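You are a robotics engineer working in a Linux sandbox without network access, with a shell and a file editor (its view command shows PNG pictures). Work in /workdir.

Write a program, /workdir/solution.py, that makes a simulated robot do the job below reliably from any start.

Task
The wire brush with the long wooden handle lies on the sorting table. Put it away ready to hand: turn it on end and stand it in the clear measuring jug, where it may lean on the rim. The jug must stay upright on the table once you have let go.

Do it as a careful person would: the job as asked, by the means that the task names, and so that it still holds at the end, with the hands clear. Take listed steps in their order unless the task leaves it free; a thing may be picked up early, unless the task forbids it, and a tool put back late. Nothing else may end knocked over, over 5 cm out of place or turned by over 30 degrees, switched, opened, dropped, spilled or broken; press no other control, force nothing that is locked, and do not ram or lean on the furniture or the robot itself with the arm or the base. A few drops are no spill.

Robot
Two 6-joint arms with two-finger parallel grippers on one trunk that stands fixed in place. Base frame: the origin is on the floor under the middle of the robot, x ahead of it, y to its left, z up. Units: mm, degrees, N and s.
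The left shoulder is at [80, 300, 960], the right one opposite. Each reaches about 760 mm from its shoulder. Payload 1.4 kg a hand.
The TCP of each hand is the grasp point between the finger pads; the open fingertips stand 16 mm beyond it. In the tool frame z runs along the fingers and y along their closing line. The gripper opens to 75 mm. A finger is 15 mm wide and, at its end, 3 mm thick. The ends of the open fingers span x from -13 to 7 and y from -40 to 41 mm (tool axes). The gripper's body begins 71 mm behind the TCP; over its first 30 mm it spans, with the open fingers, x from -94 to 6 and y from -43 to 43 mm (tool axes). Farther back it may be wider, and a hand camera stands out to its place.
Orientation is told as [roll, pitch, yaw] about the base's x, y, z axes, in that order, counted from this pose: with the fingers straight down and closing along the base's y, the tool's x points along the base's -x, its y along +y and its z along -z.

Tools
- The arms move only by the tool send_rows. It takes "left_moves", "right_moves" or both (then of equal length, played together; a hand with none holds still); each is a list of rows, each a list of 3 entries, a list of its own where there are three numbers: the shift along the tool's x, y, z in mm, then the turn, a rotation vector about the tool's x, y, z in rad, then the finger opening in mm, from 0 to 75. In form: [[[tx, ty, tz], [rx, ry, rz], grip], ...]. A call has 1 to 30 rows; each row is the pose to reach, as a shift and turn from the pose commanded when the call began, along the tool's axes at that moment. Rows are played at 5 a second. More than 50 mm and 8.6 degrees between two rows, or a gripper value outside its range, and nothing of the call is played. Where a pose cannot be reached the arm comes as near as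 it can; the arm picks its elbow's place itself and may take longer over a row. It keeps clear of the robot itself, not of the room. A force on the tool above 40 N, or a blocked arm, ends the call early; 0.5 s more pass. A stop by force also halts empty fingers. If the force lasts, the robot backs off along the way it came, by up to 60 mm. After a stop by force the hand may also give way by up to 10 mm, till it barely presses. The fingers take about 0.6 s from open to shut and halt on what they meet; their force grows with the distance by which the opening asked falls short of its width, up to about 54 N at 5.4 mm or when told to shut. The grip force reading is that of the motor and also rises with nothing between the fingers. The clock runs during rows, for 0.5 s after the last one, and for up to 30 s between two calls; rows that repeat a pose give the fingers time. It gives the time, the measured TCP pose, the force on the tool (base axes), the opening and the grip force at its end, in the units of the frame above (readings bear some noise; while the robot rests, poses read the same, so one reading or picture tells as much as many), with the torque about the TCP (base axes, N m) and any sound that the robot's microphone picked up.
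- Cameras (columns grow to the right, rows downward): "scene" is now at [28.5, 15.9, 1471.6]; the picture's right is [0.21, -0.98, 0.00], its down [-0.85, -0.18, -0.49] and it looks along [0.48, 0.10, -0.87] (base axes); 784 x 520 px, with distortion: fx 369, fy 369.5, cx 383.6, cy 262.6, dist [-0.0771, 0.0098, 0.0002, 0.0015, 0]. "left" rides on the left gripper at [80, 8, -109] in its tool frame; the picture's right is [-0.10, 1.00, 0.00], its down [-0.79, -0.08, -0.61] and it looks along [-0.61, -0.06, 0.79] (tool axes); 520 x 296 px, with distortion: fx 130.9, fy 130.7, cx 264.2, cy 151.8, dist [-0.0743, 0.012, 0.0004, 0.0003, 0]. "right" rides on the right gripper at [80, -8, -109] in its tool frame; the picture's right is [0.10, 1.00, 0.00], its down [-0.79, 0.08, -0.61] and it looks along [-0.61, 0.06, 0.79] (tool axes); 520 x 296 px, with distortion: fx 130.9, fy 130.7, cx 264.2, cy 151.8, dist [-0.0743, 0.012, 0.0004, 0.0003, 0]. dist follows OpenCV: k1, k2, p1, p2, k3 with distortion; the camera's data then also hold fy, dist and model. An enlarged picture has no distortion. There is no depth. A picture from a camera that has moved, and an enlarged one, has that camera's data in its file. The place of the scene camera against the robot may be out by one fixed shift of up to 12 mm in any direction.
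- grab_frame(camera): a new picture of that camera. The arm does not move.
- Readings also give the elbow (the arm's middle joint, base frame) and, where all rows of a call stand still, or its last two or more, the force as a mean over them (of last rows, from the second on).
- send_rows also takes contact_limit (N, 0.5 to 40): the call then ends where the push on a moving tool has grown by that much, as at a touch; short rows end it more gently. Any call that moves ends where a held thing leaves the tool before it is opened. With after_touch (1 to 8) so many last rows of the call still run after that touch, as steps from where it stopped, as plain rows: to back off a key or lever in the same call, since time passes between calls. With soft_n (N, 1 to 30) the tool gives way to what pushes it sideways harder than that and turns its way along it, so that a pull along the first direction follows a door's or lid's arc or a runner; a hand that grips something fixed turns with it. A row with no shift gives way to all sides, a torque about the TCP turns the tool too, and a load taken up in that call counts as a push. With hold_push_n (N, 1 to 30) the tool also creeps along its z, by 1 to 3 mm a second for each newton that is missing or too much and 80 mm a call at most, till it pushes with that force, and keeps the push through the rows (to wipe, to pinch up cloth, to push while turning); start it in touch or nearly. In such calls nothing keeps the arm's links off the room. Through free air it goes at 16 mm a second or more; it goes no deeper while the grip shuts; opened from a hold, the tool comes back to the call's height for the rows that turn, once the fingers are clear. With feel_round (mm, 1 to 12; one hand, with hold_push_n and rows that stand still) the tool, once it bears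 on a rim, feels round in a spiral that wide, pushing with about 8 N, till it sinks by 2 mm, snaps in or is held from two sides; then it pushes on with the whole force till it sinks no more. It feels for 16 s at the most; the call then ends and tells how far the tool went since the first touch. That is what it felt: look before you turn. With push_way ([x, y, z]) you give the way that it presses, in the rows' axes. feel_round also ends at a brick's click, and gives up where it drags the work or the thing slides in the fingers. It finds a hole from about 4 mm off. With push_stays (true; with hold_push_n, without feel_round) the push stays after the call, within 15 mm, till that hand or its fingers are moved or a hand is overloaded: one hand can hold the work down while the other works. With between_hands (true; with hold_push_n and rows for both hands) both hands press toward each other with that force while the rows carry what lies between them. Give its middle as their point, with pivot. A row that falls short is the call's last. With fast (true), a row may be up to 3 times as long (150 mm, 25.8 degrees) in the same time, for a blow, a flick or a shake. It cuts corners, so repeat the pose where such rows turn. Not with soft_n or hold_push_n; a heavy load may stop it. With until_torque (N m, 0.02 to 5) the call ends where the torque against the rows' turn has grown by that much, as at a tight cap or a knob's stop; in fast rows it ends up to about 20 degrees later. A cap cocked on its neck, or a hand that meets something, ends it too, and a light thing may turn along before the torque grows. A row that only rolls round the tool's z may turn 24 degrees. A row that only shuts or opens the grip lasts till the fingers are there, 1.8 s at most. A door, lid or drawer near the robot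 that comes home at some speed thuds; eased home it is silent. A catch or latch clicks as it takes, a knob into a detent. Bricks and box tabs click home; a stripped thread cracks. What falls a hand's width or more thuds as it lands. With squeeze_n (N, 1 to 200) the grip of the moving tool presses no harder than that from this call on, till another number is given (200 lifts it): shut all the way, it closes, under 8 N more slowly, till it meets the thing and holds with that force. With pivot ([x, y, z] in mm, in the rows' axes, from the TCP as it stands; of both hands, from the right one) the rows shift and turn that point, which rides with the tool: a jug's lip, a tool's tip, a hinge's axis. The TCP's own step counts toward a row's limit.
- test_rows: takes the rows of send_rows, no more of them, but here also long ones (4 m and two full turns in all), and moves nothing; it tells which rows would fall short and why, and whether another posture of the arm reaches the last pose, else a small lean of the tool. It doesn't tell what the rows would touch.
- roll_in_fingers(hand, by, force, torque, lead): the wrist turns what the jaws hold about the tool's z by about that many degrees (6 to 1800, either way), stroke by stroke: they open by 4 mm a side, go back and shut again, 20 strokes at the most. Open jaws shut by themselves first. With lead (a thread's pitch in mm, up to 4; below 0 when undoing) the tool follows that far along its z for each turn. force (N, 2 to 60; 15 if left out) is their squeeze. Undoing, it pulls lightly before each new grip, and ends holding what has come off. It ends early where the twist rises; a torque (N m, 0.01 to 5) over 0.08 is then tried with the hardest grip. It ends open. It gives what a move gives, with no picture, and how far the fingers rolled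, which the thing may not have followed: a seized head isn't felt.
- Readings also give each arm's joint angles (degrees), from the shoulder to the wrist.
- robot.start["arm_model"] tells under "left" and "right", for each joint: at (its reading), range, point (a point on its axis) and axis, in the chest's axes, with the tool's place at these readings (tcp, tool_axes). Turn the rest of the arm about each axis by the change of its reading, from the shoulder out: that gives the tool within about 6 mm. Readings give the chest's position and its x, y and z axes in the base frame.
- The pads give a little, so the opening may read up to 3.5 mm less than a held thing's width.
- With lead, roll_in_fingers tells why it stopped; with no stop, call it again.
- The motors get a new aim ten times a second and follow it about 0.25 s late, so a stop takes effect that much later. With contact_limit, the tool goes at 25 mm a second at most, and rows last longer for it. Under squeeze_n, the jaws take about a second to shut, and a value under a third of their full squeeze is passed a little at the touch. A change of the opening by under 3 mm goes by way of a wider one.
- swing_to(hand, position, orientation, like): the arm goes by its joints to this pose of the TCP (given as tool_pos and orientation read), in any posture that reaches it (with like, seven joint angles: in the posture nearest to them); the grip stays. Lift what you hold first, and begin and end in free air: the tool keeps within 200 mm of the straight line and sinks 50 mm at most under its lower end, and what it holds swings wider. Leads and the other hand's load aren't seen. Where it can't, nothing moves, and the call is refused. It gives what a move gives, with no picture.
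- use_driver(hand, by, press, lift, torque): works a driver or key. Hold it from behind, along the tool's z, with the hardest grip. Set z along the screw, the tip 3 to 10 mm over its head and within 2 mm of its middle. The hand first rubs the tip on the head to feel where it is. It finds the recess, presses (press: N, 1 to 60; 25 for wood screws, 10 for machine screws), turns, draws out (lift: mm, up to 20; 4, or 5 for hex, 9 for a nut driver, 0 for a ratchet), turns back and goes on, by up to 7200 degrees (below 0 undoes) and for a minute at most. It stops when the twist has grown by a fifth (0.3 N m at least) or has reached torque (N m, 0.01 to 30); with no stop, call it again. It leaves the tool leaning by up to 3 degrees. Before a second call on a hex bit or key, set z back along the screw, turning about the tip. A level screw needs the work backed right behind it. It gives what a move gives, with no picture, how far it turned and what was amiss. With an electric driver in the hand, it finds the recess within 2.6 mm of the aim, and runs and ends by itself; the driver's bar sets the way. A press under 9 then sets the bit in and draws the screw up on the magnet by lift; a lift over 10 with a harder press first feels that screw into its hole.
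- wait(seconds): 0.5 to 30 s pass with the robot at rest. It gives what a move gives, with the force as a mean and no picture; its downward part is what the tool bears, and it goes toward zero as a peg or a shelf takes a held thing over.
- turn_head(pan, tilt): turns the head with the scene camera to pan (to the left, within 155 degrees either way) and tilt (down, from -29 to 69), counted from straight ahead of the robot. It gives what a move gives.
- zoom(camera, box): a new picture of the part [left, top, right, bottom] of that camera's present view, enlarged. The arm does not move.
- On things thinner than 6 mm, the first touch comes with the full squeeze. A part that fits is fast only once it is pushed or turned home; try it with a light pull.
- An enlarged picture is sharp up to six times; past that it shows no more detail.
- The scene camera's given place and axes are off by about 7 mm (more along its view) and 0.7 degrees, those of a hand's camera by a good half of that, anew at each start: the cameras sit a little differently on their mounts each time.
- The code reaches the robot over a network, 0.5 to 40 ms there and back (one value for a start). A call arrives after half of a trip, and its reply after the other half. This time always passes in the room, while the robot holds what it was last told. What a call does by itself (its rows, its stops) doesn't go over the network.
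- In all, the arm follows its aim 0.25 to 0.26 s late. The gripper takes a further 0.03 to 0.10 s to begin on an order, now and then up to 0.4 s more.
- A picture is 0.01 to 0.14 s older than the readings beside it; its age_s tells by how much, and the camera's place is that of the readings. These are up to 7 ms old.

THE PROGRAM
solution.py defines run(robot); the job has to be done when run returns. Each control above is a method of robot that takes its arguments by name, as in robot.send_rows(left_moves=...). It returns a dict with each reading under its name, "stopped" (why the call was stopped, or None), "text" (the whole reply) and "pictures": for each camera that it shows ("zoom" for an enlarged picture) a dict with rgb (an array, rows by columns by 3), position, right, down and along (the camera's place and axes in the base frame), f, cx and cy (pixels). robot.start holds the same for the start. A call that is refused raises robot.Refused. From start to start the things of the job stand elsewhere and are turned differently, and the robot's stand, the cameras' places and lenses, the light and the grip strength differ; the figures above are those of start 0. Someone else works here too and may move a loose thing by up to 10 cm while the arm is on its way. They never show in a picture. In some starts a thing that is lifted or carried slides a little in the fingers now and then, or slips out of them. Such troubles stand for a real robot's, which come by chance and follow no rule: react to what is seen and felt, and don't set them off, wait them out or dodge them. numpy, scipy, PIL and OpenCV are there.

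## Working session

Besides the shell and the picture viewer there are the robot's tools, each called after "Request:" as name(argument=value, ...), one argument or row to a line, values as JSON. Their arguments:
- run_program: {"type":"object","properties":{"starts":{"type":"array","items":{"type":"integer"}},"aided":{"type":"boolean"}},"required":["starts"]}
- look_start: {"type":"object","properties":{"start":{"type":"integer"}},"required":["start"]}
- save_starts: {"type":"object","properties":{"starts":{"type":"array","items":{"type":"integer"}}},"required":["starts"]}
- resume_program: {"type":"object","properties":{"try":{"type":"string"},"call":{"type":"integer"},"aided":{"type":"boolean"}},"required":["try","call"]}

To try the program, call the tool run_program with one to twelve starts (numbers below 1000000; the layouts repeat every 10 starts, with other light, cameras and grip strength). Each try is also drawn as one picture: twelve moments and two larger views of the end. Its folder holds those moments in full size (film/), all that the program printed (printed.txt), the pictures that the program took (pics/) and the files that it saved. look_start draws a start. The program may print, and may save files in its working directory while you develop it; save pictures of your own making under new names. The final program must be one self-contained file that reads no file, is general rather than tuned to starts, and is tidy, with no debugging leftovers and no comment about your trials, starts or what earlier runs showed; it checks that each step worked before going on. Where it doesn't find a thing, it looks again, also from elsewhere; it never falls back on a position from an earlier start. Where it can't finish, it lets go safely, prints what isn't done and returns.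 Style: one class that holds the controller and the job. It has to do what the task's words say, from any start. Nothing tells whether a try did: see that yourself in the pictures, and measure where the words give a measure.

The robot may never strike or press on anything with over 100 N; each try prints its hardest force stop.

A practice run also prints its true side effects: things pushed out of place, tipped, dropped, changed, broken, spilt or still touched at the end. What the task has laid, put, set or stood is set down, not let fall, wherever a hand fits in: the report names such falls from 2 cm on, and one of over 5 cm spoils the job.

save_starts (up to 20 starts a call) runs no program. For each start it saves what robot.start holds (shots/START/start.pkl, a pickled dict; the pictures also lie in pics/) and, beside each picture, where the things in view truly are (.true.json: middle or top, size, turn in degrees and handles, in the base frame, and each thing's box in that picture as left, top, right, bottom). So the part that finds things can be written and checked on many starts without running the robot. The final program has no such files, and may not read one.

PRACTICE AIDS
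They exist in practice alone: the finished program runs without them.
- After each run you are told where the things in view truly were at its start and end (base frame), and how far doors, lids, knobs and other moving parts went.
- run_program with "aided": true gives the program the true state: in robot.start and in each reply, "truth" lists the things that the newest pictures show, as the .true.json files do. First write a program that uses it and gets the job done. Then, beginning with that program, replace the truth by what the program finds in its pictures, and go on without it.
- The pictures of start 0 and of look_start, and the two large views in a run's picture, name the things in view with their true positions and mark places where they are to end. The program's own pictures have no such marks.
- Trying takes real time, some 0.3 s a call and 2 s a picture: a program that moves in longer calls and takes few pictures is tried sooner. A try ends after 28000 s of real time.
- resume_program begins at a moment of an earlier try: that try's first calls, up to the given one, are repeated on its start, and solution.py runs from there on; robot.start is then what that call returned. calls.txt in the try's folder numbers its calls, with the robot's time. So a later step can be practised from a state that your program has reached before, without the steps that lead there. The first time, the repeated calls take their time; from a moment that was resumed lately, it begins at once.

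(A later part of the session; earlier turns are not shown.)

```bash
cd /workdir && sed -n 660,1000p main.py; cat dev/hook.py dev/build.sh dev/t_plan.py
```

```text
            return np.full(from_rest.shape, 1e3), from_rest - radii
        local = to_frame(self.jug, centres)
        radius, height = (100, 275) if self.jug_filled else (JUG_RIM + 1, JUG_HEIGHT)
        excess = np.stack([norm(local[..., :2], axis=-1) - radius, local[..., 2] - height], -1)
        from_jug = np.minimum(signed_distance(excess), box_distance(JUG_HANDLE_BOX, local))
        return from_jug - radii, from_rest - radii

    def room(self, hand, joints, held=None, whole_robot=False):
        """Least free distance of the arm and its load from the jug, and from all the rest."""
        tools, arm, arm_radii = arm_at(hand, joints)
        centres, radii = arm[..., :-4, :], arm_radii[:-4]
        if held is not None:
            load = to_base(tools @ held, BRUSH_BALLS[:, :3])
            centres, radii = np.concatenate([centres, load], -2), np.r_[radii, BRUSH_BALLS[:, 3]]
        from_jug, from_rest = self.room_for(centres, radii)
        if not whole_robot:
            from_rest[..., :4] += 14  # the fingertips may come down to the table
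            return from_jug.min(-1), from_rest.min(-1)
        other = "left" if hand == "right" else "right"
        _, other_arm, _ = arm_at(other, joints_for(other, self.tool(other)))
        for ball in other_arm[[0, 14, -10, -7, -5, -2]]:
            from_rest = np.minimum(from_rest, norm(centres - ball, axis=-1) - radii - 80)
        from_rest = from_rest.min(-1)
        if held is not None:
            apart = norm(load[..., [0, -1], None, :] - arm[..., None, -10:, :], axis=-1)
            from_rest = np.minimum(from_rest, (apart - arm_radii[-10:]).min((-1, -2)))
        return from_jug.min(-1), from_rest

    def upright(self, spins):
        """Poses of the brush, head down, with its foot at the origin."""
        return pose(turn=vec(0, 0, spins)) @ pose(turn=(0, 90, 0)) @ pose(-BRUSH_FOOT[0])

    def stand_options(self, hand, held):
        """Tool poses that hold the brush upright over the jug, and the cost of each."""
        brushes = pose(place_of(self.jug) + OVER_JUG * UP) @ self.upright(np.arange(0, 360, 5))
        tools = brushes @ inv(held)
        joints = np.array([joints_for(hand, raised(tools, height))
                           for height in (15, -OVER_JUG / 2, -OVER_JUG)])
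        spare = slack(joints).min(0)
        room = np.min(self.room(hand, joints[-1]), 0)

        eye = self.scene["position"] + self.scene_shift
        angle = np.radians(np.arange(0, 360, 45))
        rim = to_base(self.jug, vec(JUG_RIM * np.cos(angle), JUG_RIM * np.sin(angle), JUG_HEIGHT))
        head = to_base(brushes, vec(np.linspace(0, 133, 8), 0, 0))
        rays = unit(np.concatenate([head, np.broadcast_to(rim, head.shape)], 1) - eye)
        _, centres, radii = arm_at(hand, joints[0], 22)
        aside = norm(np.cross(rays[:, :, None], (centres - eye)[:, None]), axis=-1) - radii
        hidden = np.clip(1 - aside.min(-1) / 30, 0, 1).mean(-1)

        cost = shortfall(spare, 14, 2) + shortfall(room, 35, 10) + 3 * hidden
        return tools, cost + NO_WAY * ((spare < 0) | (room < 5))

    def reach_cost(self, hand, tools):
        """The cost of taking or leaving the brush on the table with the tool at each pose."""
        joints = np.array([joints_for(hand, raised(tools, height)) for height in (0, 55)])
        spare = slack(joints).min(0)
        cost = np.full(spare.shape, NO_WAY)
        able = spare > 0
        if able.any():
            from_jug, from_rest = np.min(self.room(hand, joints[:, able]), 1)
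            cost[able] = (shortfall(spare[able], 10, -1) + 2 * shortfall(from_jug, 45, 15)
                          + 2 * shortfall(from_rest, 20, 8))
        return cost

    def grasps(self, stations, tilts, rolls=(0,)):
        """Tool poses over a level brush, how it then lies in the tool, and the cost of each.

        The tool stands at a station along the brush, points toward its head by the tilt, leans
        sideways by the roll, and has its camera toward the one end or the other.
        """
        station, tilt, roll, facing = np.array(list(product(stations, tilts, rolls, (0, 180)))).T
        depth = max(-4, 16 - self.rest[0])
        square = (pose(vec(station, 0, depth), vec(0, -tilt, 0)) @ pose(turn=vec(0, 0, facing))
                  @ FINGERS_DOWN)
        held = inv(square) @ pose(turn=(self.rest[1], 0, 0))
        return pose(turn=vec(roll, 0, 0)) @ square, held, (roll / 14) ** 2 + (tilt / 80) ** 2

    def standing_grasps(self, hand, stations):
        """Grasps of the handle with which this hand can stand the brush in the jug."""
        grasps, helds, cost = self.grasps(stations, (-8, 0, 10, 20, 30, 40))
        cost += ((grasps[:, 0, 3] + 70) / 40) ** 2
        cost += [self.stand_options(hand, held)[1].min() for held in helds]
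        return grasps[cost < NO_WAY], cost[cost < NO_WAY]

    def handy_spots(self):
        """Free level poses for the brush, and the cost of going on from each."""
        spots = np.array(list(product(range(260, 760, 30), range(-510, 511, 30),
                                      range(0, 360, 15))), float)
        levels = on_table(spots, self.rest[0])
        balls = to_base(levels, BRUSH_BALLS[:, :3])
        inside = self.lookup(self.edge_map, balls)
        inside = np.minimum(inside[:, 4:].min(1), inside.min(1) + 50)
        from_jug = self.room_for(balls, BRUSH_BALLS[:, 3])[0].min(1)
        free = (inside > 45) & (from_jug > 30) & (self.lookup(self.height_map, balls).max(1) == 0)
        levels = levels[free]
        onward = np.full(len(levels), 20.0)
        for hand in SIDE:
            for grasp, cost in zip(*self.standing_grasps(hand, (-70,))):
                onward = np.minimum(onward, cost + self.reach_cost(hand, levels @ grasp))
        return levels, onward + shortfall(inside[free], 140, 45) + shortfall(from_jug[free], 90, 30)

    def best_spot(self, hand, grasp, start, levels, onward):
        """The best tool pose for laying the brush down, coming from start, and its cost."""
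        tools = levels @ grasp
        way = norm(joints_for(hand, tools) - joints_for(hand, start), axis=-1)
        cost = onward + self.reach_cost(hand, tools) + way / 400
        return tools[cost.argmin()], cost.min()

    def choose_grasp(self, level):
        """The hand, its grasp, and whether that grasp serves to stand the brush in the jug."""
        plans = []
        for hand in SIDE:
            grasps, cost = self.standing_grasps(hand, (-55, -70, -85))
            cost = cost + self.reach_cost(hand, level @ grasps)
            plans += [(each, hand, grasp, True) for each, grasp in zip(cost, grasps)]
        detour = 1.0 + self.regrasps
        if min((plan[0] for plan in plans), default=NO_WAY) > detour + 0.3:
            levels, onward = self.handy_spots()
            good = np.argsort(onward)[:1200]
            grasps, _, awkward = self.grasps((100, 70, 40, -40, -70, -100), range(-50, 51, 10),
                                             (0, -12, 12, -25, 25, -38, 38))
            awkward += ((grasps[:, 0, 3] - BRUSH_BALANCE[0, 0]) / 180) ** 2
            for hand in SIDE:
                cost = awkward + self.reach_cost(hand, level @ grasps)
                for k in np.argsort(cost)[:min(40, np.sum(cost < NO_WAY))]:
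                    _, later = self.best_spot(hand, grasps[k], level @ grasps[k],
                                              levels[good], onward[good])
                    plans.append((detour + cost[k] + later, hand, grasps[k], False))
        cost, *plan = min(plans, key=lambda plan: plan[0], default=(NO_WAY,))
        if cost >= NO_WAY:
            raise RuntimeError("the brush is out of reach")
        return plan

    # The job

    regrasps = 0

    def survey(self):
        """Finds the jug and returns the lying brush's pose, or None if it stands in the jug."""
        missing = "jug"
        for number, (pan, tilt) in enumerate(HEAD_VIEWS):
            overview = self.overview(pan, tilt)
            if number == 0:
                self.map_table(overview)
            jug = self.find_jug(overview)
            if jug is None:
                continue
            self.jug, missing = jug, "brush"
            standing = self.find_standing_brush()[1] if self.hand else 0
            if standing > BRUSH_SEEN and self.jug_filled:
                return None
            brush, rest, lying = self.find_lying_brush(overview)
            if standing > max(0.5, lying - 0.1 * self.jug_filled):
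                return None
            if lying > BRUSH_SEEN - 0.04 * number:
                self.rest, self.jug_filled = rest, False
                return brush
        raise RuntimeError(f"the {missing} is not to be seen")

    def pick(self, hand, brush, grasp):
        """Comes down on the brush in steps, guided by the hand's camera, and lifts it."""
        self.hand = hand
        grasp = pose(turn=(-self.rest[1], 0, 0)) @ grasp
        self.travel(hand, raised(brush @ grasp, 150))
        for height in (55, 0):
            if height:
                before = place_of(self.jug)
                self.track_jug(self.close_up(before + 75 * UP, 230))
                if norm(place_of(self.jug) - before) > 15:
                    if self.reach_cost(hand, (brush @ grasp)[None])[0] > 2:
                        raise RuntimeError("the jug has come into the hand's way")
            seen = self.brush_below(hand, brush)
            if seen is None:
                raise RuntimeError("the brush is no longer where it was")
            shift = place_of(seen @ grasp) - place_of(brush @ grasp)
            twist = heading_of(seen @ inv(brush))
            if norm(shift) > 55 or abs(twist) > 12:
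                raise RuntimeError("the brush is no longer where it was")
            shift[2] = 0 if height else np.clip(shift[2], -6, 6) / 2
            pivot = place_of(brush @ grasp)
            brush = pose(pivot + shift, (0, 0, twist)) @ pose(-pivot) @ brush
            if height:
                self.line(hand, pose(shift) @ self.aim[hand])
            self.steer(hand, raised(brush @ grasp, height), 5 if height else 3)
        self.set_fingers(hand, 0.0)
        if not 8 < self.gap(hand) < 44:
            self.set_fingers(hand, OPEN)
            raise RuntimeError("the fingers missed the brush")
        self.held = inv(grasp)
        self.rise(hand, 75)

    def lay_down(self):
        """Lays the held brush on free table, where its handle can be taken well."""
        hand = self.hand
        grasp = pose(turn=(self.rest[1], 0, 0)) @ inv(self.held)
        goal, cost = self.best_spot(hand, grasp, self.aim[hand], *self.handy_spots())
        if cost >= NO_WAY:
            raise RuntimeError("there is no free spot for the brush")
        self.travel(hand, raised(goal, 70))
        self.steer(hand, raised(goal, 25))
        self.steer(hand, raised(goal, 12))
        self.line(hand, raised(self.aim[hand], goal[2, 3] - 4 - self.tool(hand)[2, 3]), 4)
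        self.held = None
        self.regrasps += 1
        self.set_fingers(hand, OPEN)

    def align_over_jug(self):
        """Brings the brush upright over the jug's middle; returns its seen pose in the tool."""
        hand, held = self.hand, self.held
        for _ in range(7):
            tools, cost = self.stand_options(hand, held)
            way = norm(joints_for(hand, tools) - joints_for(hand, self.tool(hand)), axis=-1)
            best = np.argmin(cost + np.sqrt(way) / 8)
            if cost[best] >= NO_WAY:
                raise RuntimeError("the jug is out of reach with this grasp")
            if way[best] > 20:
                self.travel(hand, raised(tools[best], 15))
            self.steer(hand, tools[best])
            view = self.close_up(place_of(self.jug) + 190 * UP, 260)
            if not self.track_jug(view):
                raise RuntimeError("the jug is not to be seen under the brush")
            brush = self.brush_in_hand(view)
            if brush is None:
                raise RuntimeError("the brush is not to be seen in the hand")
            held = inv(self.tool(hand)) @ brush
            offset = to_base(brush, BRUSH_FOOT)[0] - place_of(self.jug)
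            if norm(offset[:2]) < 7 and brush[2, 0] < -np.cos(np.radians(7)):
                return held
        raise RuntimeError("the brush does not come to rest over the jug")

    def stand_in_jug(self):
        """Lowers the brush onto the jug's floor, lets go and draws the hand back."""
        hand = self.hand
        held = self.align_over_jug()

        def foot_height():
            return to_base(self.tool(hand) @ held, BRUSH_FOOT)[0, 2] - TABLE - JUG_FLOOR

        self.jug_filled = True
        self.line(hand, raised(self.aim[hand], 25 - foot_height()))
        self.line(hand, raised(self.aim[hand], -15 - foot_height()), 4, contact_limit=8)
        self.held = None
        self.set_fingers(hand, OPEN)
        self.line(hand, raised(self.aim[hand], 20) @ pose((0, 0, -40)), 8)
        self.rise(hand, 110)

    def run(self):
        for _ in range(10):
            try:
                if self.held is not None:
                    self.lay_down()
                for hand in SIDE:
                    self.park(hand)
                brush = self.survey()
                if brush is None:
                    print("Done: the brush stands in the upright jug.")
                    return
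                level = brush @ pose(turn=(-self.rest[1], 0, 0))
                hand, grasp, serves = self.choose_grasp(level)
                self.pick(hand, brush, grasp)
                if serves:
                    self.stand_in_jug()
            except (RuntimeError, self.robot.Refused) as trouble:
                print(f"Setback: {trouble}.")
        print("Not done: the brush does not stand in the jug.")


def run(robot):
    BrushJob(robot).run()


# ---- development hook (not part of the final program)
import pickle as _pk, time as _time, traceback as _tb, builtins as _bi
np.set_printoptions(precision=1, suppress=True, linewidth=200)
_LOG = []; _TXT = []; _T = {}; _REC = []
def _p(*a): _TXT.append(' '.join(str(x) for x in a))
def print(*a): _p('PRINT', *a); _bi.print(*a)
def _tb_frame():
    b = _T.get('wire brush')
    if not b: return None
    return np.array(b['centre']), np.array(b['handles'][0]), b['yaw'], b['tilt'], b['foot_top_z']
def _berr(F):
    t = _tb_frame()
    if F is None or t is None: return 'n/a' if F is not None else None
    c, h = to_base(F, np.array([[0, 0, -13.], [-76, 0, 0]]))
    return f'err c {c - t[0]} h {h - t[1]}'
def _jerr(F):
    j = _T.get('measuring jug')
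    if F is None or not j: return 'n/a' if F is not None else None
    a = np.radians(j['yaw']); c = np.array(j['centre'][:2]) - 14 * np.array([np.cos(a), np.sin(a)])
    return f'err {F[:2, 3] - c} yaw {(heading_of(F) - j["yaw"] + 180) % 360 - 180:.0f}'
class _Rob:
    def __init__(s, r):
        s.r = r; s.start = r.start; s.Refused = r.Refused; s.n = 0; s.last = {}; s.note(r.start)
    def note(s, o):
        msg = ''
        for t in o.get('truth') or []:
            if t['name'] != 'buckle':
                _T[t['name']] = t; k = (t['centre'], t['yaw'], t['tilt'], t['foot_top_z'][0])
                if s.last.get(t['name']) != k: msg += f' {t["name"].split()[1].upper()} {np.array(k[0]).astype(int)} y{k[1]:.0f} t{k[2]} z{k[3]:.0f}'
                s.last[t['name']] = k
        return msg
    def __getattr__(s, name):
        def f(**kw):
            s.n += 1
            o = getattr(s.r, name)(**kw)
            msg = s.note(o)
            _LOG.append((name, kw, {k: v for k, v in o.items() if k != 'truth'}, dict(_T)))
            if name in ('send_rows', 'swing_to', 'wait'):
                h = 'left' if 'left_moves' in kw else kw.get('hand', 'right')
                ex = {k: v for k, v in o.items() if not k.startswith(('left_', 'right_', 'chest', 'head')) and 'allow' not in k and k not in ('t', 'text', 'truth', 'pictures') and v}
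                _p(f'  #{s.n} t{o["t"]} {h[0]} n{len(kw.get(h + "_moves", []))} {np.array(o[h + "_tool_pos"]).astype(int)} F{np.array(o[h + "_force"]).astype(int)} g{o[h + "_finger_gap"]}{msg}', ex or '')
            elif msg: _p(f'  #{s.n} {name}{msg}')
            return o
        return f
def _wrap(name, show, rec=False):
    old = getattr(BrushJob, name, None)
    if old is None: return
    def f(self, *a, **k):
        if show is None: _p(name); return old(self, *a, **k)
        st = {k: (dict(v) if isinstance(v, dict) else v) for k, v in self.__dict__.items() if k != 'robot'}
        n0 = len(_LOG); t0 = _time.process_time(); o = old(self, *a, **k)
        _p(f'{name} #{self.robot.n} ({_time.process_time() - t0:.1f}s)', show(self, o, a))
        if rec: _REC.append(dict(name=name, state=st, args=[{k: v for k, v in x.items() if k != 'layers'} if isinstance(x, dict) else x for x in a], calls=(n0, len(_LOG)), out=o, truth=dict(_T)))
        return o
    setattr(BrushJob, name, f)
_LAST = {}
def _spy(name):
    old = globals()[name]
    def f(view, frames, *a, **k):
        o = old(view, frames, *a, **k)
        if len(frames) == 1: _LAST.setdefault(name, []).append(tuple(round(float(x[0]), 2) for x in o))
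        return o
    globals()[name] = f
_spy('brush_match'); _spy('jug_match')
def _sc(n, k=3): return sorted(_LAST.pop(n, []), reverse=True)[:k]
_wrap('find_jug', lambda s, o, a: f'{_jerr(o)} {_sc("jug_match")}', True)
_wrap('track_jug', lambda s, o, a: f'{o} {s.jug[:2, 3]} {_jerr(s.jug)} {_sc("jug_match")}', True)
_wrap('find_lying_brush', lambda s, o, a: f'{o[0][:2, 3]} {heading_of(o[0]):.0f} {_berr(o[0])} {o[1]} {[x[0] for x in _sc("brush_match", 4)]}', True)
_wrap('find_standing_brush', lambda s, o, a: f'{_berr(o[0])} {o[1]:.2f}', True)
_wrap('brush_below', lambda s, o, a: f'{_berr(o)} {_sc("brush_match")}', True)
_wrap('brush_in_hand', lambda s, o, a: f'{_berr(o)} {_sc("brush_match")} nominal {_berr(s.tool(s.hand) @ s.held)}', True)
_wrap('brush_in_fingers', lambda s, o, a: f'{_sc("brush_match")} nominal {_berr(s.tool(s.hand) @ s.held)}', True)
_wrap('choose_grasp', lambda s, o, a: f'{o[0]} at {o[1][:3, 3]} z {o[1][:3, 2] * 10} x {o[1][:3, 0] * 10} serves {o[-1]} q {joints_for(o[0], a[0] @ o[1])} room {np.array(s.room(o[0], joints_for(o[0], a[0] @ o[1])))}', True)
for _n in ('pick', 'lay_down', 'stand_in_jug', 'survey'): _wrap(_n, None)
def run(robot):
    try:
        BrushJob(_Rob(robot)).run()
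    except Exception:
        print(_tb.format_exc()[-900:])
    finally:
        open('log.txt', 'w').write('\n'.join(_TXT) + '\n')
        _pk.dump(dict(start={k: v for k, v in robot.start.items()}, calls=_LOG, rec=_REC), open('log.pkl', 'wb'))
cat /workdir/main.py /workdir/dev/hook.py $1 > /workdir/solution.py
import sys; sys.path.insert(0,'.')
from main import *
import pickle,glob,time
np.set_printoptions(precision=1,suppress=True,linewidth=190)
class Fake:
    Refused=KeyError
    def __init__(s,d): s.start=pickle.load(open('shots/0/start.pkl','rb')); s.d=d; s.r=dict(s.start); s.rows=0
    def send_rows(s,left_moves=None,right_moves=None,**k):
        h='left' if left_moves else 'right'; m=left_moves or right_moves; s.rows+=len(m)
        P=pose([[0,0,0]]+[r[0] for r in m],np.degrees([[0,0,0]]+[r[1] for r in m])); st=inv(P[:-1])@P[1:]
        assert norm(place_of(st),axis=1).max()<50 and norm(turn_of(st),axis=1).max()<8.6 and len(m)<=30
        T=s.job.aim[h]@P[-1]; s.r=dict(s.r); s.r[h+'_tool_pos']=T[:3,3]; s.r[h+'_orientation']=Rotation.from_matrix((T@FINGERS_DOWN)[:3,:3]).as_euler('xyz',degrees=True); s.r[h+'_finger_gap']=max(m[-1][2],22)
        return s.r
if __name__=='__main__':
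  for f in sorted(glob.glob('runs/004*2?/survey.pkl')):
    d=pickle.load(open(f,'rb')); r=Fake(d); J=r.job=BrushJob(r); t0=time.time()
    for h in SIDE: J.park(h)
    J.scene=d['scene']; v=J.view_of(J.scene,'scene'); J.map_table(v)
    J.close_up=lambda *a: J.view_of(d['jug'],'scene'); J.jug=J.find_jug(v)
    J.close_up=lambda *a: J.view_of(d['brush'],'scene'); b,rest,sc=J.find_lying_brush(v)
    print(f[9:16],'jugyaw err',round((heading_of(J.jug)-d['truth']['measuring jug']['yaw']+180)%360-180),J.jug[:2,3],b[:2,3],round(heading_of(b)),rest,f'{time.time()-t0:.1f}')
    for k in range(3):
        t0=time.time(); h,g,serves=J.choose_grasp(b); r.rows=0
        print('   ',h,serves,g[0,3],'z',g[:3,2]*10,'x',g[:3,0]*10,'q',joints_for(h,b@g),np.array(J.room(h,joints_for(h,b@g))),f'{time.time()-t0:.1f}')
        J.track_jug=lambda v:True; J.brush_below=lambda h,e:e; J.brush_in_hand=lambda v:J.tool(J.hand)@J.held
        J.pick(h,b,g)
        if serves:
            c=J.stand_options(h,J.held)[1].min(); J.align_over_jug(); print('       stand q',joints_for(h,J.aim[h]),f'cost {c:.2f} rows {r.rows}'); J.stand_in_jug(); J.park(h); break
        held=J.held; J.lay_down(); b=raised(J.aim[h],4)@held; print('       laid',b[:3,3],round(heading_of(b))); J.park(h)
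```

```bash
cd /workdir && sh dev/build.sh && time python dev/t_plan.py 2>&1 | tail -50; ls runs
```

```text
  return self.play(hand, start @ pose(share * place_of(change), share * turn_of(change)),
/workdir/main.py:439: UserWarning: Gimbal lock detected. Setting third angle to zero since it is not possible to uniquely determine all angles.
  self.play(hand, np.array([self.aim[hand]] * 3))
start20 jugyaw err 0 [489.8 -26. ] [ 706.4 -148.5] -5 (33.0, 0.0) 2.8
    right False -40.0 z [ 6.4  0.  -7.7] x [-7.7  0.  -6.4] q [ 16.8  72.4  49.1  20.5 -13.6  16.8] [21.3 30.8] 1.0
       laid [470. 210. 753.] 45
    left True -70.0 z [ 1.7  0.  -9.8] x [ 9.8 -0.   1.7] q [-31.6  39.6 111.1  26.9   9.7 103.6] [45.5 26.6] 0.3
       stand q [-31.7   8.2  99.5  -7.2 -18.    3.3] cost 0.00 rows 74
start21 jugyaw err 1 [417.3 -42.8] [ 538.6 -165.2] 52 (33.0, 0.0) 2.6
    right True -70.0 z [ 5.   0.  -8.7] x [-8.7  0.  -5. ] q [  6.3  42.2 104.6  11.1  20.8 -41.2] [44.9 29.6] 0.3
       stand q [ 12.8  20.9  76.3  69.4  59.1 105.4] cost 0.33 rows 64
start22 jugyaw err 0 [383.  -30.2] [ 604.2 -257.5] 59 (33.0, 0.0) 2.3
    right True -85.0 z [ 5.   0.  -8.7] x [ 8.7 -0.   5. ] q [-17.   58.7  82.3  30.8  29.  106.5] [250.7  26.6] 0.2
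       stand q [39.8 -7.5 95.3 32.2  0.2 -0.1] cost 0.00 rows 68
start23 jugyaw err 1 [360.1  86. ] [ 477.1 -173.9] -41 (33.0, 0.0) 2.4
    right True -70.0 z [ 1.7  0.  -9.8] x [ 9.8 -0.   1.7] q [  35.3   42.1  106.3   29.3   -9.7 -103.9] [44.6 26.6] 0.2
       stand q [ 35.4   9.5  95.6   4.1  58.1 -16.5] cost 0.00 rows 74
start24 jugyaw err 0 [460.7  80.7] [623.4 -98.7] -139 (33.0, 0.0) 2.3
    right False 100.0 z [-7.7  0.  -6.4] x [ 6.4 -0.  -7.7] q [  9.7  46.7 109.3 -21.6  23.5 -21.4] [135.7  17.5] 0.8
       laid [290. 210. 753.] -90
    left True -70.0 z [ 3.4  0.  -9.4] x [ 9.4 -0.   3.4] q [ 18.8  28.3 140.5  17.9 -18.9 -70.1] [114.7  26.5] 0.2
       stand q [-25.7  -6.7 106.   11.   -8.8   3.2] cost 0.00 rows 62
start25 jugyaw err -1 [453.4  -9.7] [ 663.1 -180.7] -2 (33.0, 0.0) 2.3
    right True -85.0 z [ 3.4  0.  -9.4] x [-9.4  0.  -3.4] q [13.7 63.5 60.6 36.6 -5.2 14.6] [82.6 28.5] 0.2
       stand q [ 15.1  35.7  57.6  73.   69.4 104.7] cost 1.03 rows 65
start26 jugyaw err -1 [549.7 141.4] [ 567.7 -170.2] -162 (33.0, 0.0) 2.4
    right False 40.0 z [-1.7  0.  -9.8] x [ 9.8 -0.  -1.7] q [14.2 61.3 64.3 44.5  0.7 -3.9] [192.8  27.6] 0.8
       laid [ 560. -300.  753.] -90
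    right True -70.0 z [  0.   0. -10.] x [10. -0.  0.] q [ 12.8  70.   47.7  62.3   0.  -77.2] [215.6  27. ] 0.2
       stand q [29.5 49.6 47.1 -6.7 55.5 -0. ] cost 0.00 rows 68
start27 jugyaw err 0 [521.7 -89.4] [620.6   4.9] 150 (33.0, 0.0) 2.3
    left False 100.0 z [-7.7  0.  -6.4] x [ 6.4 -0.  -7.7] q [-26.9  49.  105.8 -24.7  -2.2   1.8] [34.  17.5] 1.3
       laid [470. 270. 753.] -150
    left True -70.0 z [  0.   0. -10.] x [10. -0.  0.] q [  3.   68.8  50.2  61.    0.  -27. ] [247.1  27. ] 0.2
       stand q [-26.9  31.7  77.2 -18.9 -53.1   0. ] cost 0.00 rows 64
start28 jugyaw err 1 [549.1 189. ] [ 544.  -173.7] 92 (33.0, 0.0) 2.3
    right True -70.0 z [  0.   0. -10.] x [10. -0.  0.] q [ 1.5 62.3 63.3 54.5  0.  89.6] [258.6  27. ] 0.2
       stand q [37.2 47.4 51.  -8.4 32.8 -0. ] cost 0.01 rows 69
start29 jugyaw err 0 [504.5 -81.7] [652.9 -13.5] 150 (33.0, 0.0) 2.3
    left False 39.99999999999999 z [-6.4  1.6 -7.5] x [ 7.7  1.3 -6.3] q [-24.2  73.3  48.5  18.6 -13.   -3.1] [33.5 24.1] 1.4
Traceback (most recent call last):
  File "/workdir/dev/t_plan.py", line 29, in <module>
    held=J.held; J.lay_down(); b=raised(J.aim[h],4)@held; print('       laid',b[:3,3],round(heading_of(b))); J.park(h)
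                 ~~~~~~~~~~^^
  File "/workdir/main.py", line 859, in lay_down
    self.travel(hand, raised(goal, 70))
    ~~~~~~~~~~~^^^^^^^^^^^^^^^^^^^^^^^^
  File "/workdir/main.py", line 434, in travel
    raise RuntimeError(f"the {hand} arm has no clear way")
RuntimeError: the left arm has no clear way
002_start2
002_start3
003_start1
003_start3
003_start8
004_start11
004_start17
004_start20
004_start21
004_start22
004_start23
004_start24
004_start25
004_start26
004_start27
004_start28
004_start29
real	0m56.270s
user	0m52.449s
sys	0m3.276s
```

Request:
run_program(
  starts=[21,23,24,20],
  aided=true,
)

```text
start 21: the program ran to its end; ended at 63 s after 45 calls; force stops 0; side effects: none; picture: runs/005_start21/film.png
truly, at the start (base frame, mm): wire brush middle [555.0, -162.0, 740.0], turned 51.0 degrees; measuring jug middle [442.0, -48.0, 792.0], turned -36.0 degrees; buckle middle [419.0, 421.0, 744.0], turned -90.0 degrees; buckle middle [383.0, 454.0, 751.0], turned -37.0 degrees; buckle middle [490.0, 415.0, 745.0], turned 72.0 degrees; buckle middle [447.0, 454.0, 754.0], turned -46.0 degrees; buckle middle [323.0, 460.0, 740.0], turned -49.0 degrees; buckle middle [355.0, 495.0, 762.0], turned 111.0 degrees; buckle middle [492.0, 482.0, 752.0], turned 17.0 degrees; buckle middle [529.0, 453.0, 745.0], turned 98.0 degrees; buckle middle [422.0, 512.0, 746.0], turned 57.0 degrees; buckle middle [570.0, 423.0, 739.0], turned 106.0 degrees; buckle middle [419.0, 542.0, 775.0], turned 80.0 degrees; buckle middle [322.0, 534.0, 757.0], turned 17.0 degrees; buckle middle [362.0, 549.0, 773.0], turned 43.0 degrees; buckle middle [472.0, 538.0, 769.0], turned -75.0 degrees
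truly, at the end (base frame, mm): wire brush middle [390.0, -47.0, 852.0], turned 20.0 degrees; measuring jug middle [442.0, -48.0, 792.0], turned -36.0 degrees; buckle middle [362.0, 549.0, 773.0], turned 43.0 degrees; buckle middle [332.0, 620.0, 791.0], turned -129.0 degrees; buckle middle [355.0, 495.0, 762.0], turned 111.0 degrees; buckle middle [322.0, 534.0, 757.0], turned 17.0 degrees; buckle middle [382.0, 590.0, 784.0], turned 6.0 degrees; buckle middle [322.0, 578.0, 767.0], turned -32.0 degrees; buckle middle [286.0, 621.0, 772.0], turned 179.0 degrees; buckle middle [419.0, 542.0, 775.0], turned 80.0 degrees; buckle middle [323.0, 460.0, 740.0], turned -49.0 degrees; buckle middle [350.0, 665.0, 800.0], turned 155.0 degrees; buckle middle [249.0, 570.0, 746.0], turned -134.0 degrees; buckle middle [383.0, 454.0, 751.0], turned -37.0 degrees; buckle middle [431.0, 615.0, 790.0], turned -70.0 degrees; buckle middle [401.0, 553.0, 750.0], turned 126.0 degrees
Setback: the brush is no longer where it was.
Done: the brush stands in the upright jug.

start 23: the program ran to its end; ended at 52 s after 31 calls; force stops 0; side effects: none; picture: runs/005_start23/film.png
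truly, at the start (base frame, mm): wire brush middle [471.0, -171.0, 740.0], turned -41.0 degrees; measuring jug middle [348.0, 105.0, 792.0], turned 114.0 degrees; buckle middle [419.0, 486.0, 745.0], turned 72.0 degrees; buckle middle [348.0, 491.0, 744.0], turned -90.0 degrees; buckle middle [376.0, 525.0, 754.0], turned -46.0 degrees; buckle middle [499.0, 494.0, 739.0], turned 106.0 degrees; buckle middle [458.0, 524.0, 745.0], turned 98.0 degrees; buckle middle [313.0, 525.0, 751.0], turned -37.0 degrees; buckle middle [421.0, 553.0, 752.0], turned 17.0 degrees; buckle middle [527.0, 528.0, 745.0], turned 173.0 degrees; buckle middle [252.0, 531.0, 740.0], turned -49.0 degrees; buckle middle [477.0, 570.0, 746.0], turned 158.0 degrees; buckle middle [284.0, 566.0, 762.0], turned 111.0 degrees; buckle middle [401.0, 609.0, 769.0], turned -75.0 degrees; buckle middle [458.0, 598.0, 755.0], turned -111.0 degrees; buckle middle [348.0, 613.0, 775.0], turned 80.0 degrees
truly, at the end (base frame, mm): wire brush middle [316.0, 80.0, 856.0], turned 15.0 degrees; measuring jug middle [348.0, 105.0, 792.0], turned 114.0 degrees; buckle middle [284.0, 566.0, 762.0], turned 111.0 degrees; buckle middle [313.0, 525.0, 751.0], turned -37.0 degrees; buckle middle [291.0, 620.0, 773.0], turned 43.0 degrees; buckle middle [348.0, 491.0, 744.0], turned -90.0 degrees; buckle middle [348.0, 613.0, 775.0], turned 80.0 degrees; buckle middle [376.0, 525.0, 754.0], turned -46.0 degrees; buckle middle [252.0, 531.0, 740.0], turned -49.0 degrees; buckle middle [251.0, 604.0, 757.0], turned 17.0 degrees; buckle middle [311.0, 661.0, 784.0], turned 6.0 degrees; buckle middle [351.0, 583.0, 746.0], turned 57.0 degrees; buckle middle [401.0, 609.0, 769.0], turned -75.0 degrees; buckle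 middle [282.0, 591.0, 736.0], turned 53.0 degrees; buckle middle [252.0, 649.0, 767.0], turned -32.0 degrees; buckle middle [330.0, 624.0, 750.0], turned 126.0 degrees
Done: the brush stands in the upright jug.

start 24: the program ran to its end; ended at 106 s after 66 calls; force stops 0; side effects: none; picture: runs/005_start24/film.png
truly, at the start (base frame, mm): wire brush middle [610.0, -91.0, 740.0], turned -138.0 degrees; measuring jug middle [441.0, 99.0, 792.0], turned 121.0 degrees; buckle middle [419.0, 491.0, 744.0], turned -90.0 degrees; buckle middle [490.0, 486.0, 745.0], turned 72.0 degrees; buckle middle [383.0, 525.0, 751.0], turned -37.0 degrees; buckle middle [447.0, 525.0, 754.0], turned -46.0 degrees; buckle middle [323.0, 531.0, 740.0], turned -49.0 degrees; buckle middle [529.0, 524.0, 745.0], turned 98.0 degrees; buckle middle [355.0, 566.0, 762.0], turned 111.0 degrees; buckle middle [570.0, 494.0, 739.0], turned 106.0 degrees; buckle middle [492.0, 553.0, 752.0], turned 17.0 degrees; buckle middle [352.0, 591.0, 736.0], turned 53.0 degrees; buckle middle [419.0, 613.0, 775.0], turned 80.0 degrees; buckle middle [598.0, 528.0, 745.0], turned 173.0 degrees; buckle middle [322.0, 604.0, 757.0], turned 17.0 degrees; buckle middle [548.0, 570.0, 746.0], turned 158.0 degrees
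truly, at the end (base frame, mm): wire brush middle [477.0, 73.0, 856.0], turned 145.0 degrees; measuring jug middle [441.0, 99.0, 792.0], turned 121.0 degrees; buckle middle [351.0, 569.0, 756.0], turned 108.0 degrees; buckle middle [322.0, 530.0, 738.0], turned -50.0 degrees; buckle middle [385.0, 522.0, 748.0], turned -38.0 degrees; buckle middle [322.0, 606.0, 755.0], turned 22.0 degrees; buckle middle [360.0, 619.0, 762.0], turned 55.0 degrees; buckle middle [323.0, 648.0, 763.0], turned -28.0 degrees; buckle middle [424.0, 491.0, 737.0], turned -87.0 degrees; buckle middle [420.0, 609.0, 769.0], turned 81.0 degrees; buckle middle [446.0, 525.0, 752.0], turned -47.0 degrees; buckle middle [382.0, 662.0, 775.0], turned 9.0 degrees; buckle middle [249.0, 640.0, 742.0], turned -135.0 degrees; buckle middle [328.0, 694.0, 779.0], turned -138.0 degrees; buckle middle [285.0, 691.0, 766.0], turned 174.0 degrees; buckle middle [474.0, 611.0, 764.0], turned -81.0 degrees
Setback: the brush is no longer where it was.
Done: the brush stands in the upright jug.

start 20: the program ran to its end; ended at 162 s after 102 calls; force stops 5, the hardest at 40 N; side effects: none; picture: runs/005_start20/film.png
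truly, at the start (base frame, mm): wire brush middle [711.0, -139.0, 740.0], turned -5.0 degrees; measuring jug middle [493.0, -4.0, 792.0], turned 86.0 degrees; buckle middle [419.0, 491.0, 744.0], turned -90.0 degrees; buckle middle [490.0, 486.0, 745.0], turned 72.0 degrees; buckle middle [383.0, 525.0, 751.0], turned -37.0 degrees; buckle middle [447.0, 525.0, 754.0], turned -46.0 degrees; buckle middle [323.0, 531.0, 740.0], turned -49.0 degrees; buckle middle [529.0, 524.0, 745.0], turned 98.0 degrees; buckle middle [355.0, 566.0, 762.0], turned 111.0 degrees; buckle middle [570.0, 494.0, 739.0], turned 106.0 degrees; buckle middle [492.0, 553.0, 752.0], turned 17.0 degrees; buckle middle [419.0, 613.0, 775.0], turned 80.0 degrees; buckle middle [598.0, 528.0, 745.0], turned 173.0 degrees; buckle middle [322.0, 604.0, 757.0], turned 17.0 degrees; buckle middle [548.0, 570.0, 746.0], turned 158.0 degrees; buckle middle [472.0, 609.0, 769.0], turned -75.0 degrees
truly, at the end (base frame, mm): wire brush middle [663.0, -56.0, 738.0], turned 24.0 degrees; measuring jug middle [490.0, -3.0, 792.0], turned 84.0 degrees; buckle middle [355.0, 566.0, 762.0], turned 111.0 degrees; buckle middle [323.0, 531.0, 740.0], turned -49.0 degrees; buckle middle [383.0, 525.0, 751.0], turned -37.0 degrees; buckle middle [322.0, 604.0, 757.0], turned 17.0 degrees; buckle middle [362.0, 620.0, 773.0], turned 43.0 degrees; buckle middle [419.0, 491.0, 744.0], turned -90.0 degrees; buckle middle [322.0, 649.0, 767.0], turned -32.0 degrees; buckle middle [419.0, 613.0, 775.0], turned 80.0 degrees; buckle middle [382.0, 661.0, 784.0], turned 6.0 degrees; buckle middle [332.0, 691.0, 791.0], turned -129.0 degrees; buckle middle [447.0, 525.0, 754.0], turned -46.0 degrees; buckle middle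 [249.0, 641.0, 746.0], turned -134.0 degrees; buckle middle [286.0, 692.0, 772.0], turned 179.0 degrees; buckle middle [472.0, 609.0, 769.0], turned -75.0 degrees
Setback: the brush is no longer where it was.
Setback: the brush slipped out of the fingers.
Setback: the right arm was stopped: stopped in row 2 (right hand): the held thing left the tool; the commanded pose is now the measured one.
Setback: the brush slipped out of the fingers.
Setback: the right hand was stopped: stopped in row 2 (right hand): the force on the tool passed its limit at 40 N (the readings are from after the stop); the commanded pose is now the measured one.
Setback: the right hand was stopped: stopped in row 3 (right hand): the force on the tool passed its limit at 40 N (the readings are from after the stop); the commanded pose is now the measured one.
Setback: the right hand was stopped: stopped in row 3 (right hand): the force on the tool passed its limit at 40 N (the readings are from after the stop); the commanded pose is now the measured one.
Setback: the right hand was stopped: stopped in row 3 (right hand): the force on the tool passed its limit at 40 N (the readings are from after the stop); the commanded pose is now the measured one.
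Setback: the right hand was stopped: stopped in row 2 (right hand): the force on the tool passed its limit at 40 N (the readings are from after the stop); the commanded pose is now the measured one.
Not done: the brush does not stand in the jug.
```

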